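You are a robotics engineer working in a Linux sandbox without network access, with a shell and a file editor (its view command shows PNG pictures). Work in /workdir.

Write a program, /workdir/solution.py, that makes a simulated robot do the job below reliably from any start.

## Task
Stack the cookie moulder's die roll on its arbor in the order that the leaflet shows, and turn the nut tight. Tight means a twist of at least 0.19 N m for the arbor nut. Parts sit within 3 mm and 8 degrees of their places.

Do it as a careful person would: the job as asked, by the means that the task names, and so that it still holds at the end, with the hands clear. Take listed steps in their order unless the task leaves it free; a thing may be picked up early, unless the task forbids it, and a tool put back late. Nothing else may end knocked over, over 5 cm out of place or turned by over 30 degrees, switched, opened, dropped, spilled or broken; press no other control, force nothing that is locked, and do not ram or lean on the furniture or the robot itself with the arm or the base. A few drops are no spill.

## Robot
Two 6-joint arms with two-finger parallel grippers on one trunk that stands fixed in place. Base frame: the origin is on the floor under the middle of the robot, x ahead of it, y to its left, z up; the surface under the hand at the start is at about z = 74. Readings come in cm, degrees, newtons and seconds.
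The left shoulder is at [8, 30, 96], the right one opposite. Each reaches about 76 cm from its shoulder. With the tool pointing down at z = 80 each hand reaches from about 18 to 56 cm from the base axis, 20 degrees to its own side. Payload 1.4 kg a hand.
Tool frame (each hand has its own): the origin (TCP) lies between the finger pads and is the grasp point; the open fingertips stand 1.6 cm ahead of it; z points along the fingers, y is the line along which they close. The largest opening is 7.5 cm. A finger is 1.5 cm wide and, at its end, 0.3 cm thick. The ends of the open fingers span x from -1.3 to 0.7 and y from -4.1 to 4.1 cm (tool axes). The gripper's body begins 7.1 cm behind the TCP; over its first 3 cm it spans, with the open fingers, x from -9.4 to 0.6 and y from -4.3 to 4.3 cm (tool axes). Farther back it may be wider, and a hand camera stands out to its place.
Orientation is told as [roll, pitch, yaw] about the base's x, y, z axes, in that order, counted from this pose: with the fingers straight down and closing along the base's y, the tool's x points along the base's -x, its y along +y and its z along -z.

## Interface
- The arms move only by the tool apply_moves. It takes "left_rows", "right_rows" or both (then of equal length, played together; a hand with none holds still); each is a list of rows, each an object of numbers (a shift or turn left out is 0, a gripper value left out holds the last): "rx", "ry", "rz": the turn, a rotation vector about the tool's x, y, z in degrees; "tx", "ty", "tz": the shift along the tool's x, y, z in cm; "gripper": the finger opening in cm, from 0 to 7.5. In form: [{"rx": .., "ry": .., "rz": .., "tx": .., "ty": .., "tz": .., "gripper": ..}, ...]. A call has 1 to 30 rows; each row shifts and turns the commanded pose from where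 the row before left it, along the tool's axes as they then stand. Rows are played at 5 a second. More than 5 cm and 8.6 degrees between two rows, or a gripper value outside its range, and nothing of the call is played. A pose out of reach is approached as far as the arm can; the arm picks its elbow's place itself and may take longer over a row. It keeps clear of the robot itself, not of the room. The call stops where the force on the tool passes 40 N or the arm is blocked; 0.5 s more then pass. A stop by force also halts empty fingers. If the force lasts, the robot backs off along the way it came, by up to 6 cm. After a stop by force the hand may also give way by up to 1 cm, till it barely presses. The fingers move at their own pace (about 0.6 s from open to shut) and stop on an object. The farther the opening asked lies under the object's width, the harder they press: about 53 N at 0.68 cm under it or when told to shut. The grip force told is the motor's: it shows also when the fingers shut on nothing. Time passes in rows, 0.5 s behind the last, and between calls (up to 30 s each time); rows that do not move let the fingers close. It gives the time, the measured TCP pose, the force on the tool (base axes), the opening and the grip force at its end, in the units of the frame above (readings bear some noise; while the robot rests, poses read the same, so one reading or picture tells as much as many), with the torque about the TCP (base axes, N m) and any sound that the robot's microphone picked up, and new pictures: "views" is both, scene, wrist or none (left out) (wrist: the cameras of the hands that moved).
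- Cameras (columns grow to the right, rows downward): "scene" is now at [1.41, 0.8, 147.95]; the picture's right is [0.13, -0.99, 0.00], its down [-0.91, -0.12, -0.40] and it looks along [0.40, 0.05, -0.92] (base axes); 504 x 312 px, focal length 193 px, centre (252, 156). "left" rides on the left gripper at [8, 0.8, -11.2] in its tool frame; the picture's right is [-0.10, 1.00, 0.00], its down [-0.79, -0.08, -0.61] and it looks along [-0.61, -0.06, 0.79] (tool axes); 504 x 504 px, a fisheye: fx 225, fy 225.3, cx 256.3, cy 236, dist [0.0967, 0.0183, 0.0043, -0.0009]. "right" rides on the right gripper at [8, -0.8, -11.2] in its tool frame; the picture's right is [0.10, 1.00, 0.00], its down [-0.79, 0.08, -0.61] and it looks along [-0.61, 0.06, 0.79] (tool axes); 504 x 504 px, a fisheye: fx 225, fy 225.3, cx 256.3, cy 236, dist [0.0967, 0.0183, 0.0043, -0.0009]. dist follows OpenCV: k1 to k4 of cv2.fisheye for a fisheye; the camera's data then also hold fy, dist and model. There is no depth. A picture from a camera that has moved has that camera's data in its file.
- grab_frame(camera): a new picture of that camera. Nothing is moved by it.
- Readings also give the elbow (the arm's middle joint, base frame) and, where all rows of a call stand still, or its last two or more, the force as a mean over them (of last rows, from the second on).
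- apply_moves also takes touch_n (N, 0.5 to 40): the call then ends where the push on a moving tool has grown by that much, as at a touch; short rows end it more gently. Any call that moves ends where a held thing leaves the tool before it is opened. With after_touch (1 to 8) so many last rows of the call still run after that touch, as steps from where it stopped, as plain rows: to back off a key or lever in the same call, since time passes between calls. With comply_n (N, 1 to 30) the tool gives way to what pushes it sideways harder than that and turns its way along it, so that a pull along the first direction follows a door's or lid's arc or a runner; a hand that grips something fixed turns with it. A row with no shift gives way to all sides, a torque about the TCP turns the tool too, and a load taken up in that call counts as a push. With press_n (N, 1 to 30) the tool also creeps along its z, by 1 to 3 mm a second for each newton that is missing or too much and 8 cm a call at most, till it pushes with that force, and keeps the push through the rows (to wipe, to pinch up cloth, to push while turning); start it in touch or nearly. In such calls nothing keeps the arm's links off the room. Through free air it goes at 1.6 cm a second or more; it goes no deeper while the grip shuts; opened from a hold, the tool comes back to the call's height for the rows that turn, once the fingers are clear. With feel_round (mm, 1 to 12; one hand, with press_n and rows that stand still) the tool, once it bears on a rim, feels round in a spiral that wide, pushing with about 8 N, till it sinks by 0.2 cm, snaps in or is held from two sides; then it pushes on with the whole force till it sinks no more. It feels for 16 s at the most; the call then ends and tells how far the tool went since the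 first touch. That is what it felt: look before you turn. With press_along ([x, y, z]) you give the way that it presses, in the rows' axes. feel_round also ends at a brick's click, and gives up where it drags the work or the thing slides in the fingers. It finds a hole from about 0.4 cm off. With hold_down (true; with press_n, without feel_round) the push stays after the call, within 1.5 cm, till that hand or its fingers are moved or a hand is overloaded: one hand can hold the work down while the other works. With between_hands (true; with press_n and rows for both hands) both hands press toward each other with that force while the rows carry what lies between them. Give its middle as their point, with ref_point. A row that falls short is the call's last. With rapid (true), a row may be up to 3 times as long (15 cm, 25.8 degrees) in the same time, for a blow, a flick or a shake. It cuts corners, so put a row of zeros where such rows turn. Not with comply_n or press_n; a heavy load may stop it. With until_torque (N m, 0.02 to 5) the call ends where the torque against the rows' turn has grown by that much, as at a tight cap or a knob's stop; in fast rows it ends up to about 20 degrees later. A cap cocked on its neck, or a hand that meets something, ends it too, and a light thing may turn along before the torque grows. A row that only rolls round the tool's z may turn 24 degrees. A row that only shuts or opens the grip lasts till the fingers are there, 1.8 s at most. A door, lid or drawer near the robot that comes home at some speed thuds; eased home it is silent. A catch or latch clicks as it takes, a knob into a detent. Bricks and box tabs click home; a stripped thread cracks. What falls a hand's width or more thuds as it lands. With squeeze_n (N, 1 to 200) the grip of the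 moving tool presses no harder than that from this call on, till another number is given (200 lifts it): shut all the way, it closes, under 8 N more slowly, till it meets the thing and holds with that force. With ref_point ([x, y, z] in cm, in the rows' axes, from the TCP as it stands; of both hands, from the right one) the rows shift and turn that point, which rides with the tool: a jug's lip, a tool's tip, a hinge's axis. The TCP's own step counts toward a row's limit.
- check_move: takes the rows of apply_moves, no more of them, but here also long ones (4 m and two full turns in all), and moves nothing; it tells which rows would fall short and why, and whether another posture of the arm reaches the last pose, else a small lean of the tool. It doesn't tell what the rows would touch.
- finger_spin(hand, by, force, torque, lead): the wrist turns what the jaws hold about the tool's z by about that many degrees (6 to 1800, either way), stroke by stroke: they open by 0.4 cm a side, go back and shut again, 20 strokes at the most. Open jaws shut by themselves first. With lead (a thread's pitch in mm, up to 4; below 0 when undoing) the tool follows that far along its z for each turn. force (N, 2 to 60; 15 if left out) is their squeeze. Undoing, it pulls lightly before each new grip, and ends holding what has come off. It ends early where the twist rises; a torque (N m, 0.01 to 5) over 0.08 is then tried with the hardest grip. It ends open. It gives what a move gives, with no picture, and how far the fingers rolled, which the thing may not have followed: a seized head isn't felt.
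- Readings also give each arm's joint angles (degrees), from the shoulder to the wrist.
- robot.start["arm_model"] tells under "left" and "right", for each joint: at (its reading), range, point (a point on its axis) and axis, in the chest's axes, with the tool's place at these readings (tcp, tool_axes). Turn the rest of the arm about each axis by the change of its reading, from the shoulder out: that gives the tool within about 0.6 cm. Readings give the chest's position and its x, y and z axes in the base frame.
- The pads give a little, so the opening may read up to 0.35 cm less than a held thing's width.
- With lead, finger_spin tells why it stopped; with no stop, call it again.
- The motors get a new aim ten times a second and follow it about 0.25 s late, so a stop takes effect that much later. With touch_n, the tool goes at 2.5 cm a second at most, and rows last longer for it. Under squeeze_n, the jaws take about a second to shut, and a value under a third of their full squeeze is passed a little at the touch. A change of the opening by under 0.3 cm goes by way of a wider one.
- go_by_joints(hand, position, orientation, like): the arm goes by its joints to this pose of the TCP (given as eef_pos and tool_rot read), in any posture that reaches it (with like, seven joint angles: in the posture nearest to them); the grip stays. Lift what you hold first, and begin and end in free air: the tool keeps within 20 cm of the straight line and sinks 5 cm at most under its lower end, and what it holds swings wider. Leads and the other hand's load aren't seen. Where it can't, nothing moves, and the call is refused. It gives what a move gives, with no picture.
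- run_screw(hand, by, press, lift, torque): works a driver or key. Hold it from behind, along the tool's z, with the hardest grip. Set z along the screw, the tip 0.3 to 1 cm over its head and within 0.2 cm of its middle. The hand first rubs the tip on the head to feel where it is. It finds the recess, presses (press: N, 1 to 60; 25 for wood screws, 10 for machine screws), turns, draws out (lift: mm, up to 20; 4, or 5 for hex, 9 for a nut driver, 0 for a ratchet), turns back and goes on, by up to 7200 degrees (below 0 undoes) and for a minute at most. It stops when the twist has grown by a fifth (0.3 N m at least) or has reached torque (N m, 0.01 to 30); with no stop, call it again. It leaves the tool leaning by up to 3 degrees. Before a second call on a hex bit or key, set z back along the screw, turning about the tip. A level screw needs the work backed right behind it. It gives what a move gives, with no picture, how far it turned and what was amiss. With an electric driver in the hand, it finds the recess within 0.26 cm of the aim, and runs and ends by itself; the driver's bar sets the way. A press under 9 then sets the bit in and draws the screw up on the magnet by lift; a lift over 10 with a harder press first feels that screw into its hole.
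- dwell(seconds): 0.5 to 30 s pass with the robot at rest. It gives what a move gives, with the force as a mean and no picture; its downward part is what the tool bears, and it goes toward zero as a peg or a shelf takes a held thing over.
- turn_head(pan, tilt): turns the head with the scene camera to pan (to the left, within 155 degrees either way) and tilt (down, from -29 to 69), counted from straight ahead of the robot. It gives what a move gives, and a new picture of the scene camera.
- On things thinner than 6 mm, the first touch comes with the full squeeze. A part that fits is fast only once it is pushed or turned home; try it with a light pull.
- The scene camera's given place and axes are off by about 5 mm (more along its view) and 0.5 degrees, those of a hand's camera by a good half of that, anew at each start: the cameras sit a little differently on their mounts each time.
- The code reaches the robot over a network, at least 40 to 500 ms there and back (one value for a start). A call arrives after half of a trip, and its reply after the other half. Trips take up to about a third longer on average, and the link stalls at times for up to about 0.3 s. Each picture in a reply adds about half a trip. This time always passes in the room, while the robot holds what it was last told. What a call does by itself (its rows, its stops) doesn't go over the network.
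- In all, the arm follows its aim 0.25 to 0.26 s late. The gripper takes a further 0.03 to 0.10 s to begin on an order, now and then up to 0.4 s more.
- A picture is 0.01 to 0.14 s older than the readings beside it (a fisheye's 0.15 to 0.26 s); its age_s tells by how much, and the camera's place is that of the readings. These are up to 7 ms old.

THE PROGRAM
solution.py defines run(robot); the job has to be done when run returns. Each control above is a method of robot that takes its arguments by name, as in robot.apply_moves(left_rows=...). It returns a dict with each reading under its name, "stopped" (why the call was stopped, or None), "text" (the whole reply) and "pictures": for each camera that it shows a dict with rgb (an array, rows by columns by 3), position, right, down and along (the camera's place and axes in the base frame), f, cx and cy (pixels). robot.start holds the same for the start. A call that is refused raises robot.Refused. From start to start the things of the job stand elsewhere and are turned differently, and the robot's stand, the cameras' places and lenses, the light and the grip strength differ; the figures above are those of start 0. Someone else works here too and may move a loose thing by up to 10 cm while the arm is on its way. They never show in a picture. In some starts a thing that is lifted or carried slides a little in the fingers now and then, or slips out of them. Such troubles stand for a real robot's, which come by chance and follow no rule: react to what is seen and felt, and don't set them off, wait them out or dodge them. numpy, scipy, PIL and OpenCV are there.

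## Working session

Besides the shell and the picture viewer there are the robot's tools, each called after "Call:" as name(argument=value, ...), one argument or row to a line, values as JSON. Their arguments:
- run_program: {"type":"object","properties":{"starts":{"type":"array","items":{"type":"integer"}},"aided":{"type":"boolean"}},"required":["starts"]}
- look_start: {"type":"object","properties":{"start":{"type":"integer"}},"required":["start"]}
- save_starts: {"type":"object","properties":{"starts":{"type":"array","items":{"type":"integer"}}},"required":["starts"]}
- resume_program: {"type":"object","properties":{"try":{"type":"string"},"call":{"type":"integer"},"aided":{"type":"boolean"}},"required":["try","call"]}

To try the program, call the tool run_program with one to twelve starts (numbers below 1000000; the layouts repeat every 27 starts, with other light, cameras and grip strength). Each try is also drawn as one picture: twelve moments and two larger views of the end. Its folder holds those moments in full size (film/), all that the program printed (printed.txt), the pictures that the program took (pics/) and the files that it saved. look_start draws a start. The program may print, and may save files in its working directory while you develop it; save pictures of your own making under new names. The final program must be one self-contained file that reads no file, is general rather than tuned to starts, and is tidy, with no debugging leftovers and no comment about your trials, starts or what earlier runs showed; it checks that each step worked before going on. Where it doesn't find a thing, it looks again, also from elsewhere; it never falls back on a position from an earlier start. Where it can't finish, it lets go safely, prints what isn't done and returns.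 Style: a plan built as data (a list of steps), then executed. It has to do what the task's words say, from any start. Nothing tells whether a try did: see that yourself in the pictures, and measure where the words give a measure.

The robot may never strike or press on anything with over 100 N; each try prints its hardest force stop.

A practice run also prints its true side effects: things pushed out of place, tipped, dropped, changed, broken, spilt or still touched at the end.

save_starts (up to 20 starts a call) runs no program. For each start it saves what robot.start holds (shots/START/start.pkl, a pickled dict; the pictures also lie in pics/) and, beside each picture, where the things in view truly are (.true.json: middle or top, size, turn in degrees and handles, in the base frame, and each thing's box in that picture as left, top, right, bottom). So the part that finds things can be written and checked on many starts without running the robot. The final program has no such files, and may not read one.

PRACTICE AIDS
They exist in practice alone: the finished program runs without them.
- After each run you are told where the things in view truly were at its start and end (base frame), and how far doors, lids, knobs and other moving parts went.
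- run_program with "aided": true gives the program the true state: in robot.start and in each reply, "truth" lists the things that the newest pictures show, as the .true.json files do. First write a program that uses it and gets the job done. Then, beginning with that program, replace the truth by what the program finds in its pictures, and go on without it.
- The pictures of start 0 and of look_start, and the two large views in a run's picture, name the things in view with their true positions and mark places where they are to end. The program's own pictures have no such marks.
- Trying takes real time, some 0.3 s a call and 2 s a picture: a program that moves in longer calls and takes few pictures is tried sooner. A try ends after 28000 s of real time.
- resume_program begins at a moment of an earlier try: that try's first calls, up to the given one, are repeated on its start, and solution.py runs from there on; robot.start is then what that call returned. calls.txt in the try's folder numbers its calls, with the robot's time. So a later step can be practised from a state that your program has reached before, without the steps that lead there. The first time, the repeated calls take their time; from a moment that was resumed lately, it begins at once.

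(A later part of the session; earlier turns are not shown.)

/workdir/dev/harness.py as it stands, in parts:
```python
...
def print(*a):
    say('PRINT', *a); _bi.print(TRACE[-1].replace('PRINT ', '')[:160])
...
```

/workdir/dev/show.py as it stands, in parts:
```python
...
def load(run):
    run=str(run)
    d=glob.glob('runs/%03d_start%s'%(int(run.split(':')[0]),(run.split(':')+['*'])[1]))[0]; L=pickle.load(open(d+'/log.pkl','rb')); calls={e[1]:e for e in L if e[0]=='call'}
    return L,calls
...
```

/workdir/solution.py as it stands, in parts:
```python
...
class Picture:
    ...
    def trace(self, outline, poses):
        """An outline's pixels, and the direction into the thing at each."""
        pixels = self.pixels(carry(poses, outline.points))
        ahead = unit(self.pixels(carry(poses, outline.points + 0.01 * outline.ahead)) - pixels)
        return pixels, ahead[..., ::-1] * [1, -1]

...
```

```bash
cd /workdir && cat > dev/t90.py <<'E'
import glob,pickle,re,numpy as np
np.set_printoptions(suppress=True,precision=0)
out=[]
for d in sorted(glob.glob('runs/0*')):
    if int(d[5:8])<26: continue
    try: T=open(d+'/trace.txt').read().splitlines()
    except Exception: continue
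    for l in T:
        m=re.search(r'grip 5.56 .*F \[(.*)\]',l)
    idx=[int(re.match(r'#(\d+)',l)[1]) for l in T if re.search(r'grip 5.56',l)]
    if len(idx)<2: continue
    L={e[1]:e for e in pickle.load(open(d+'/log.pkl','rb')) if e[0]=='call'}
    n=idx[-1]; r=L[n-1][4]; r0=L[n-2][4]; r1=L[n][4]
    s=max(('left','right'),key=lambda s:r[s+'_finger_force'])
    F=np.array(r[s+'_contact_force']); out.append(np.linalg.norm(F))
    print(d[5:],s[0],np.array(r0[s+'_contact_force']),F,np.array(r1[s+'_contact_force']),'%.0f'%out[-1])
print(np.percentile(out,[50,90,100]))
E
python3 dev/t90.py | tail -40
python3 - <<'E'
import ast,re
s=open('/workdir/solution.py').read(); t=ast.parse(s)
names=[]
for n in ast.walk(t):
    if isinstance(n,(ast.FunctionDef,ast.ClassDef)): names.append(n.name)
for n in t.body:
    if isinstance(n,ast.Assign):
        names+=[x.id for tg in n.targets for x in ast.walk(tg) if isinstance(x,ast.Name)]
    if isinstance(n,(ast.Import,ast.ImportFrom)): names+=[a.asname or a.name for a in n.names]
print('unused:',[n for n in names if len(re.findall(r'\b'+re.escape(n)+r'\b',s))<2])
print('blank runs:',len(re.findall(r'\n{4,}',s)), 'lines',s.count('\n'))
print([l.strip() for l in s.splitlines() if re.search(r'#.*(start \d|trial|run \d|earlier|debug)|print\(',l)])
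E
cmp solution.py runs/041_start3114/solution.py && echo same
```

```text
027_start517 r [7. 5. 3.] [-9. -9. -6.] [-3. -4. -3.] 14
027_start519 l [0. 0. 3.] [-8.  4. -5.] [-7.  2. -3.] 11
027_start529 l [-0. -0.  2.] [-9.  1. -4.] [ 2. -1.  2.] 10
028_start519 r [3. 2. 5.] [-6. -6. -4.] [-1.  0.  1.] 9
028_start529 l [ 2. -0.  2.] [-11.   2.  -4.] [ 0. -0.  1.] 12
029_start568 l [ 5. -3.  2.] [-6.  1. -1.] [-3.  2. -1.] 6
029_start570 l [ 6. -4.  4.] [-8.  2. -4.] [-6.  1. -2.] 9
029_start572 r [3. 2. 1.] [-8. -8. -4.] [0. 0. 1.] 12
029_start574 r [4. 2. 2.] [-7. -7. -5.] [-0.  0.  1.] 11
029_start576 l [ 2. -2.  2.] [-9.  3. -4.] [-5.  2. -2.] 10
029_start578 r [5. 2. 2.] [4. 3. 0.] [-2. -1. -0.] 5
029_start580 l [ 4. -2.  6.] [-8.  4. -5.] [-5.  2. -2.] 11
029_start584 l [ 3. -1.  5.] [-3.  0. -3.] [-4.  2. -2.] 4
029_start586 r [5. 3. 1.] [ 2.  2. -1.] [-5. -4. -2.] 3
029_start588 l [ 2. -2.  1.] [-5.  1. -3.] [-5.  0. -2.] 6
029_start590 r [3. 2. 1.] [-2. -2. -1.] [-1. -2. -0.] 3
032_start831 l [-0. -0.  3.] [-11.   1.  -6.] [-0. -2.  1.] 12
032_start858 l [ 2. -1.  5.] [-4.  1. -2.] [-6.  1. -2.] 5
034_start831 l [1. 0. 3.] [-11.   3.  -5.] [ 0. -1. -1.] 12
035_start835 r [7. 6. 2.] [ 3.  2. -0.] [-2. -2. -1.] 3
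035_start836 l [ 1. -1.  6.] [-12.   2.  -5.] [ 1. -0. -0.] 13
035_start868 l [ 2. -3.  1.] [-8.  4. -5.] [ 0. -1.  0.] 11
035_start869 r [ 0. -0.  2.] [ -7. -10.  -3.] [-5. -4. -2.] 13
035_start870 r [1. 0. 4.] [-7. -7. -4.] [ 1.  0. -0.] 10
035_start880 l [ 1. -1.  1.] [-4.  1. -2.] [ 1. -0.  1.] 5
035_start885 l [-0.  0.  2.] [-11.   2.  -4.] [ 2. -0.  1.] 12
035_start897 r [-1.  0.  4.] [-7. -7. -3.] [ 1.  0. -0.] 10
035_start907 l [-1.  1.  0.] [-8.  2. -2.] [ 1.  1. -1.] 8
035_start912 l [ 2. -1.  6.] [-9.  3. -5.] [-2. -1. -0.] 11
035_start939 l [ 4. -1.  1.] [-12.   3.  -6.] [-5.  2. -2.] 14
037_start2018 r [2. 1. 3.] [-3. -1. -3.] [-3. -1. -1.] 4
037_start2022 r [1. 0. 2.] [-6. -0. -6.] [-1. -0.  0.] 9
037_start2045 r [2. 0. 4.] [-1. -0. -1.] [-3. -1. -2.] 1
037_start2076 r [ 2. -1.  6.] [-4.  0. -1.] [-4. -1. -1.] 4
037_start2103 r [4. 0. 6.] [-1. -1.  0.] [-1. -0. -0.] 1
037_start2130 r [ 2. -0.  2.] [ 2. -0.  0.] [ 0. -0. -0.] 2
037_start834 r [ 0. -0.  3.] [-9. -1. -4.] [ 0. -0.  0.] 9
[ 9. 12. 14.]
unused: ['run']
blank runs: 1 lines 1549
['print(f"{step.name}: {trouble}")', 'print("Not done:", "; ".join(step.name for step in PLAN[done:]))', 'print("The die roll is stacked and its nut is tight.")']
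same
```

```bash
cd /workdir && cmp solution.py dev/solution_run040.py && cat > solution.py <<'E'
def run(robot):
    print(robot.start["text"][:1500])
    print(robot.grab_frame(camera="left")["text"][:50]); robot.grab_frame(camera="scene")
E
ls runs | grep 819
```

```text
031_start819
```

Call:
resume_program(
  try="041_start3114",
  call=249,
)

```text
start 3114: the program ran to its end; ended at 461 s after 2 calls; force stops 1, the hardest at 40 N; side effects: wj roll nut is still touched; picture: runs/042_start3114/film.png
truly, at the start (base frame, cm): drive gear middle [29.6, -4.5, 74.8], turned 101.0 degrees; spacer middle [36.7, -13.6, 74.6], turned 139.0 degrees; blue die ring middle [29.2, 21.6, 75.5], turned -6.0 degrees; spacer middle [49.5, 13.3, 74.6], turned 102.0 degrees; white die ring middle [44.3, 25.9, 75.5], turned 26.0 degrees; spacer middle [49.7, -6.3, 74.6], turned 174.0 degrees; green die ring middle [30.2, 7.1, 75.5], turned -18.0 degrees; end collar middle [42.0, -4.0, 74.7], turned 117.0 degrees; arbor nut middle [37.7, 11.0, 75.0], turned 161.0 degrees; jam cookie middle [38.7, 41.1, 75.8], turned -78.0 degrees; jam cookie middle [44.8, 41.1, 75.8], turned -39.0 degrees; striped cookie middle [32.1, 41.1, 75.9], turned 115.0 degrees; striped cookie middle [51.4, 41.2, 75.9], turned 71.0 degrees; cocoa cookie middle [38.6, 48.2, 75.8], turned -169.0 degrees; cocoa cookie middle [45.2, 48.3, 75.8], turned 31.0 degrees; cookie board middle [45.0, 48.2, 74.5], turned -90.0 degrees
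truly, at the end (base frame, cm): drive gear middle [47.0, 6.0, 77.0], turned 150.0 degrees; blue die ring middle [47.0, 6.0, 80.5], turned 31.0 degrees; white die ring middle [47.0, 6.0, 84.7], turned 30.0 degrees; green die ring middle [47.0, 6.0, 88.9], turned -31.0 degrees; end collar middle [47.0, 6.0, 91.1], turned 122.0 degrees; arbor nut middle [47.0, 6.0, 93.8], turned 85.0 degrees; leaflet middle [69.4, 4.0, 87.3], turned -90.0 degrees
t: 460.4
left_eef_pos: [47.03, 5.66, 95.62]
left_tool_rot: [2.7, -25.9, -108.7]
left_contact_force: [-2.3, 0.1, -0.9]
left_ft_torque: [-0.24, -0.52, 0.08]
left_grip_width: 3.24
left_finger_force: 39.1
left_joint angles: [26.9, 45.3, 0.0, 46.4, 81.3, 64.8, -79.6]
left_elbow: [24.5, 20.59, 114.59]
right_eef_pos: [26.94, -44.55, 103.73]
right_tool_rot: [0.5, -30.2, -35.7]
right_contact_force: [-0.3, 0.2, 0.2]
right_ft_torque: [0.01, 0.01, -0.03]
right_grip_width: 7.5
right_finger_force: 0.0
right_joint angles: [-35.0, -20.6, 0.0, 110.5, 59.8, 89.8, 0.6]
right_elbow: [0.02, -25.8, 120.71]
left joints allow a turn about the tool's z of: [30.0, -20.0]
chest position: [-0.01, -0.0, 96.0]
chest axes: [[1.0, 0.0, 0.0001], [0.0, 1.0, 0.0], [-0.0001, 0.0, 1.0]]
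head pan, tilt: [-0.1, 62.0]
stops so far: 1, the hardest at 40 N
stopped in row 13 (left hand): the force on the tool passed its limit at 40 N (the readings are from after the stop); the commanded pose is now the measured one
taken
```

```bash
cd /workdir && cp dev/solution_run040.py solution.py && ls runs/042_start3114/pics | tail; python3 - <<'E'
import cv2,glob,numpy as np
a=sorted(glob.glob('runs/042_start3114/pics/*_left.png'))[-1]; b=sorted(glob.glob('runs/042_start3114/pics/*_scene.png'))[-1]
A=cv2.imread(a); B=cv2.imread(b)[0:252,130:382]
cv2.imwrite('v/stop3114.png',np.hstack([A,cv2.resize(B,(504,504))]))
E
grep -n "go_by_joints" runs/031_start819/calls.txt
```

```text
292_left.json
292_left.png
293_scene.json
293_scene.png
1:1 1.0 s go_by_joints
4:4 6.3 s go_by_joints
226:226 348.3 s go_by_joints
```

View /workdir/v/stop3114.png

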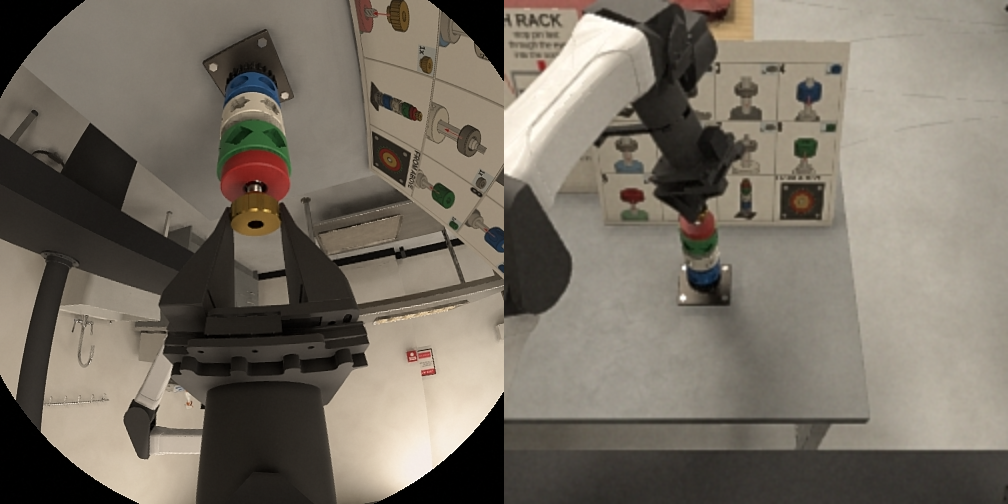

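```bash
cd /workdir && python3 - <<'E'
p='src/20_pictures.py'; s=open(p).read().rstrip('\n')+'\n'; open(p,'w').write(s)
E
sh dev/mk.sh && diff solution.py dev/solution_run040.py; cp solution.py dev/solution_run043.py; sed -n 14,70p src/30_kinematics.py; cat src/45_survey.py
```

```text
486a487,488
> 
> 
PARKED = np.array([-35.0, -20, 110, 60, 90, 0])


def shoulder(side):
    return np.array([6.0, 30.0 * SIDES[side], 96.0])


def links(side, angles):
    """The poses of forearm, wrist and tool at these joint angles."""
    sign = SIDES[side]
    swing, raise_, bend, nod, roll, spin = np.moveaxis(np.asarray(angles, float)[..., None], -2, 0)
    upper = shift(shoulder(side)) @ turn(-sign * swing * Z) @ shift(2 * X) @ turn(raise_ * Y)
    fore = upper @ shift(UPPER_ARM * Z) @ turn(bend * Y)
    wrist = fore @ shift(FOREARM) @ turn((nod - 180) * Y) @ shift(-WRIST * Z)
    return fore, wrist, wrist @ turn(sign * (roll - 90) * X) @ FINGERS_DOWN @ turn(-sign * spin * Z) @ shift(HAND)


def tool_at(side, angles):
    return links(side, angles)[-1]


def angles_for(side, tool):
    """The joint angles for a tool pose (or stack of them); out of reach, the elbow's is under its limit."""
    sign = SIDES[side]
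    centre = (tool @ shift(-HAND))[..., :3, 3] - shoulder(side)
    swing = np.degrees(np.arctan2(centre[..., 1], centre[..., 0]))
    level = turn(-swing[..., None] * Z) @ tool
    nod = np.arctan2(-level[..., 0, 2], -level[..., 2, 2])
    roll = np.degrees(np.arcsin(np.clip(level[..., 1, 2], -1, 1)))
    out, up = length(centre[..., :2]) - 2 + WRIST * np.sin(nod), centre[..., 2] + WRIST * np.cos(nod)
    fore = length(FOREARM)
    bend = np.arccos(np.clip((out ** 2 + up ** 2 - UPPER_ARM ** 2 - fore ** 2) / (2 * UPPER_ARM * fore), -1, 1))
    raise_ = np.degrees(np.arctan2(out, up) - np.arctan2(fore * np.sin(bend), UPPER_ARM + fore * np.cos(bend)))
    bend, nod = np.degrees(bend + math.atan2(-FOREARM[0], FOREARM[2])), np.degrees(nod)
    rest = inverse(turn(nod[..., None] * Y) @ turn(roll[..., None] * X) @ FINGERS_DOWN) @ level
    spin = np.degrees(np.arctan2(rest[..., 1, 0], rest[..., 0, 0]))
    return np.stack([-sign * swing, raise_, bend, nod + 180 - raise_ - bend, 90 + sign * roll, -sign * spin], -1)


def stretch(bend):
    """How far the wrist is from the shoulder at this angle of the elbow."""
    return length(UPPER_ARM * Z + turn(np.asarray(bend, float)[..., None] * Y)[..., :3, :3] @ FOREARM)


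def leeway(angles):
    """How far the joints are from their nearest limit; a cm of reach that is left counts as 4 degrees."""
    limits = np.minimum(angles - LIMITS[:, 0], LIMITS[:, 1] - angles).min(-1)
    return np.minimum(limits, 4 * (stretch(LIMITS[2, 0]) - stretch(angles[..., 2])))


# ---------------------------------------------------------------- the view from the head

CELL = 0.25     # the mesh of the bench's map
LEAST_SCORE, FAIR_SCORE, SURE_SCORE = 0.4, 0.65, 0.76


def bench_map(picture, xs, ys, height):
    """The log colours that the picture shows on a level plane over the bench."""
    points = grid(xs, ys, [BENCH_Z + height]).reshape(len(xs), len(ys), 3)
    return np.log(picture.colours(points) + 12), points


def peaks(score, count):
    """The cells of the highest local peaks."""
    cells = np.argwhere(score == maximum_filter(score, 13))
    return cells[np.argsort(-score[tuple(cells.T)])[:count]]


def find_arbor(picture, leaflet):
    """The arbor stands before the leaflet, on a plate with four bright bolts and a bright boss."""
    x, y, _ = carry(leaflet, -17 * X)
    colours, points = bench_map(picture, x + span(30, CELL), y + span(30, CELL), PLATE_TOP + 0.3)
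    grey, steps, scores = np.ascontiguousarray(colours.min(-1)), span(6.5, CELL), []
    yaws = heading(leaflet[:2, 0]) + span(4, 2)
    for yaw in yaws:
        local = np.abs(carry(turn(-yaw * Z), grid(steps, steps, [0]))[:, :2])
        bright = (length(local - BOLT_HALF) < BOLT_RADIUS + 0.1) | (length(local) < BOSS_RADIUS - 0.2)
        model = np.where(bright, 0.6, np.where((local < PLATE_HALF).all(-1), -0.3, 0)).reshape(len(steps), -1)
        model = cv2.GaussianBlur(model.astype(np.float32), (0, 0), 1)
        scores.append(np.pad(cv2.matchTemplate(grey, model, cv2.TM_CCOEFF_NORMED), len(steps) // 2))
    scores, fits = np.array(scores), []
    before = carry(inverse(leaflet), points)[..., 0] < -5
    for row, column in peaks(np.where(before, scores.max(0), -1), 100):
        start = standing(*points[row, column, :2], yaws[np.argmax(scores[:, row, column])])
        pose = picture.fit(lambda eye: foot_outline(eye, []), start, (0.01, 0.01, 2, 1, 1, 0.01),
                           reaches=(1.5, 1.2, 1.2)).pose
        edges = picture.scores(foot_outline(picture.eye(pose), []), pose[None], 0.5)[0]
        fits.append(Fit(standing(*pose[:2, 3], heading(pose[:2, 0])), edges + scores[:, row, column].max()))
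    return max(fits, key=lambda fit: fit.found)


def on_leaflet(spots):
    """Points of the leaflet's frame, from how far left of its middle and up its sheet they are."""
    return carry(turn(LEAFLET_LEAN * Y), np.c_[np.zeros(len(spots)), spots])


def panel(number):
    """The middle of the part that one of the leaflet's twelve panels shows."""
    return np.array([15.3 - 10.2 * ((number - 1) % 4), 22.9 - 8.6 * ((number - 1) // 4)])


def find_leaflet(picture):
    """The leaflet is told by its blank margins and the dark figures that every kit's leaflet has."""
    frame = grid([-3.2, 0, 3.2], [-3.6, -0.9, 1.8])
    dark = np.concatenate([panel(12) + np.delete(frame, 4, 0), panel(2) + grid([-1.6, 0, 1.6], [0]),
                           panel(9) + grid([-1.6, 0, 1.6], [0]), panel(11) + grid([0], [-3.5, -2, 1, 2]),
                           [panel(1) - [0, 3.3], panel(10)]])
    blank = np.concatenate([panel(number) + grid([-3.3, 3.3], [-1, 0.7]) for number in range(1, 12)]
                           + [panel(12) + grid([-4.7, 4.7], [-2.5, 0.7])])
    spots = on_leaflet(np.concatenate([dark, blank]))

    def scores(poses):
        grey = np.concatenate([np.log(picture.colours(carry(batch, spots)).mean(-1) + 12)
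                               for batch in np.array_split(poses, len(poses) // 5000 + 1)])
        paper = np.median(grey[:, len(dark):], 1)[:, None]
        return (np.clip(paper - grey[:, :len(dark)], -0.3, 0.6).mean(1)
                - np.minimum(np.abs(paper - grey[:, len(dark):]), 0.5).mean(1))

    poses = shift(grid(np.arange(25, 95, 1.5), span(69, 1.5), [BENCH_Z]))[:, None] @ turn(span(76, 4)[:, None] * Z)
    for reach, count in ((1.0, 40), (0.5, 5)):
        poses = poses.reshape(-1, 4, 4)
        nudges = grid(span(reach, reach / 2), span(reach, reach / 2), [0], span(2 * reach, reach))
        poses = poses[np.argsort(-scores(poses))[:count], None] @ shift(nudges[:, :3]) @ turn(nudges[:, 3:] * Z)
    return max(map(Fit, poses.reshape(-1, 4, 4), scores(poses.reshape(-1, 4, 4))), key=lambda fit: fit.found)


def tint(colour):
    """How blue, green, red and yellow a log colour is."""
    red, green, blue = np.moveaxis(colour, -1, 0)
    return {BLUE: blue - red - np.maximum(green - blue, 0) * 3,
            GREEN: 2 * green - red - blue - np.maximum(np.maximum(red, blue) - green + 0.1, 0) * 5,
            COLLAR: red - green - np.abs(green - blue),
            NUT: green - blue - np.maximum(red - green - 0.35, 0) - np.maximum(green - red, 0) * 5}


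def read_leaflet(picture, leaflet):
    """Which die ring each of the leaflet's ring panels shows."""
    tints = {}
    for number in RING_PANELS:
        ring, paper = (np.log(np.median(picture.colours(carry(leaflet, on_leaflet(panel(number) + spots))), 0) + 12)
                       for spots in (grid(span(1.2, 0.6), span(0.8, 0.4)), grid([-3.3, 3.3], span(1, 0.5))))
        tints[number] = tint(ring - paper)
    shown = {max(tints, key=lambda number: tints[number][ring]): ring for ring in (BLUE, GREEN)}
    if len(shown) < 2 or any(tints[number][ring] < 0.25 for number, ring in shown.items()):
        return None
    return {number: shown.get(number, WHITE) for number in RING_PANELS}


def find_parts(picture, bench):
    """What looks like a loose part near the arbor: the nut is a yellow or bright spot, the rest show a hole."""
    foot = bench.arbor[:3, 3]
    colours, points = bench_map(picture, foot[0] + span(48, CELL), foot[1] + span(48, CELL), 2.0)
    behind, aside, _ = np.moveaxis(carry(inverse(bench.leaflet), points), -1, 0)
    away = length((points - foot)[..., :2])
    allowed = (away < 48) & (behind < np.where(np.abs(aside) < 21.5, -0.5, 8)) & picture.sees(points)
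    bare = np.median(colours[allowed & (away < 20)], 0)
    grey = cv2.GaussianBlur(colours.max(-1), (0, 0), 0.8)
    cues = [(round_about(grey, 1.3)[3] - grey, 45, (GEAR, SPACER, BLUE, WHITE, GREEN, COLLAR))]
    for shine, count in ((np.maximum(tint(colours - bare)[NUT], 0), 6), (grey, 20)):
        cues.append((cv2.GaussianBlur(shine, (0, 0), 3) - round_about(shine, 2.6)[8], count, (NUT,)))
    found = []
    for cue, count, parts in cues:
        for row, column in peaks(np.where(allowed, cue, -1), count):
            sight = points[row, column] - picture.pose[:3, 3]
            for part in parts:
                pose = standing(*(points[row, column] + sight * (part.height - 2.0) / sight[2])[:2])
                poses = pose @ shift(grid(span(0.625, 0.125), span(0.625, 0.125), [0]))
                edges = picture.scores(part_outline(part, picture.eye(pose), turned=False), poses, 0.5)
                pose = poses[np.argmax(edges)]
                if length(pose[:2, 3] - foot[:2]) > 3.5:
                    score = edges.max() + likeness(picture, part, pose, bare) + min(cue[row, column], 0.3)
                    found.append(Loose(part, pose, score))
    return found


def round_about(values, radius):
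    """For each cell of a map, twelve values on a circle round it, from the least up."""
    steps = np.round(corners_round(radius / CELL, np.arange(0, 360, 30), 0)[:, :2]).astype(int)
    return np.sort([np.roll(values, step, (0, 1)) for step in steps], 0)


def likeness(picture, part, pose, bare):
    """How well the colours of a face and of the bench round it fit this part (0 at best)."""
    face, around = (np.log(picture.colours(carry(pose, corners_round(radius, np.arange(0, 360, 15), z))) + 12) - bare
                    for radius, z in (((part.face + part.bore) / 2 + 0.1, part.height), (part.radius + 1.6, 0.5)))
    tints, light = tint(np.median(face, 0)), np.median(face) - np.median(around)
    if part is NUT:
        miss = max(0.25 - tints[NUT], 0)
    elif part in tints:
        miss = 2 * max(0.35 - tints[part], 0)
    else:
        miss = 2 * max(max(tints.values()) - 0.15, 0) + 2 * max(
            {GEAR: light + 0.2, SPACER: -0.3 - light, WHITE: 0.25 - light}[part], 0)
    return -miss - 2 * max(np.median(np.ptp(around, axis=1)) - 0.12, 0)


def choose_parts(sightings, wanted):
    """The sightings that best make up the wanted parts, no two in one place."""
    places = []
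    for thing in sorted(sightings, key=lambda thing: -thing.score):
        if thing.score > LEAST_SCORE:
            place = next((place for place in places if apart(place[0], thing) < 3.3), None)
            if place:
                place.append(thing)
            else:
                places.append([thing])
    table = [[next((thing for thing in place if thing.part is part), Loose(None, None)) for part in wanted]
             for place in places]
    scores = np.reshape([thing.score for row in table for thing in row], (len(places), len(wanted)))
    chosen = (table[row][column] for row, column in zip(*linear_sum_assignment(-scores)))
    return [thing for thing in chosen if thing.part]


def apart(thing, other):
    return length(thing.pose[:2, 3] - other.pose[:2, 3])
```

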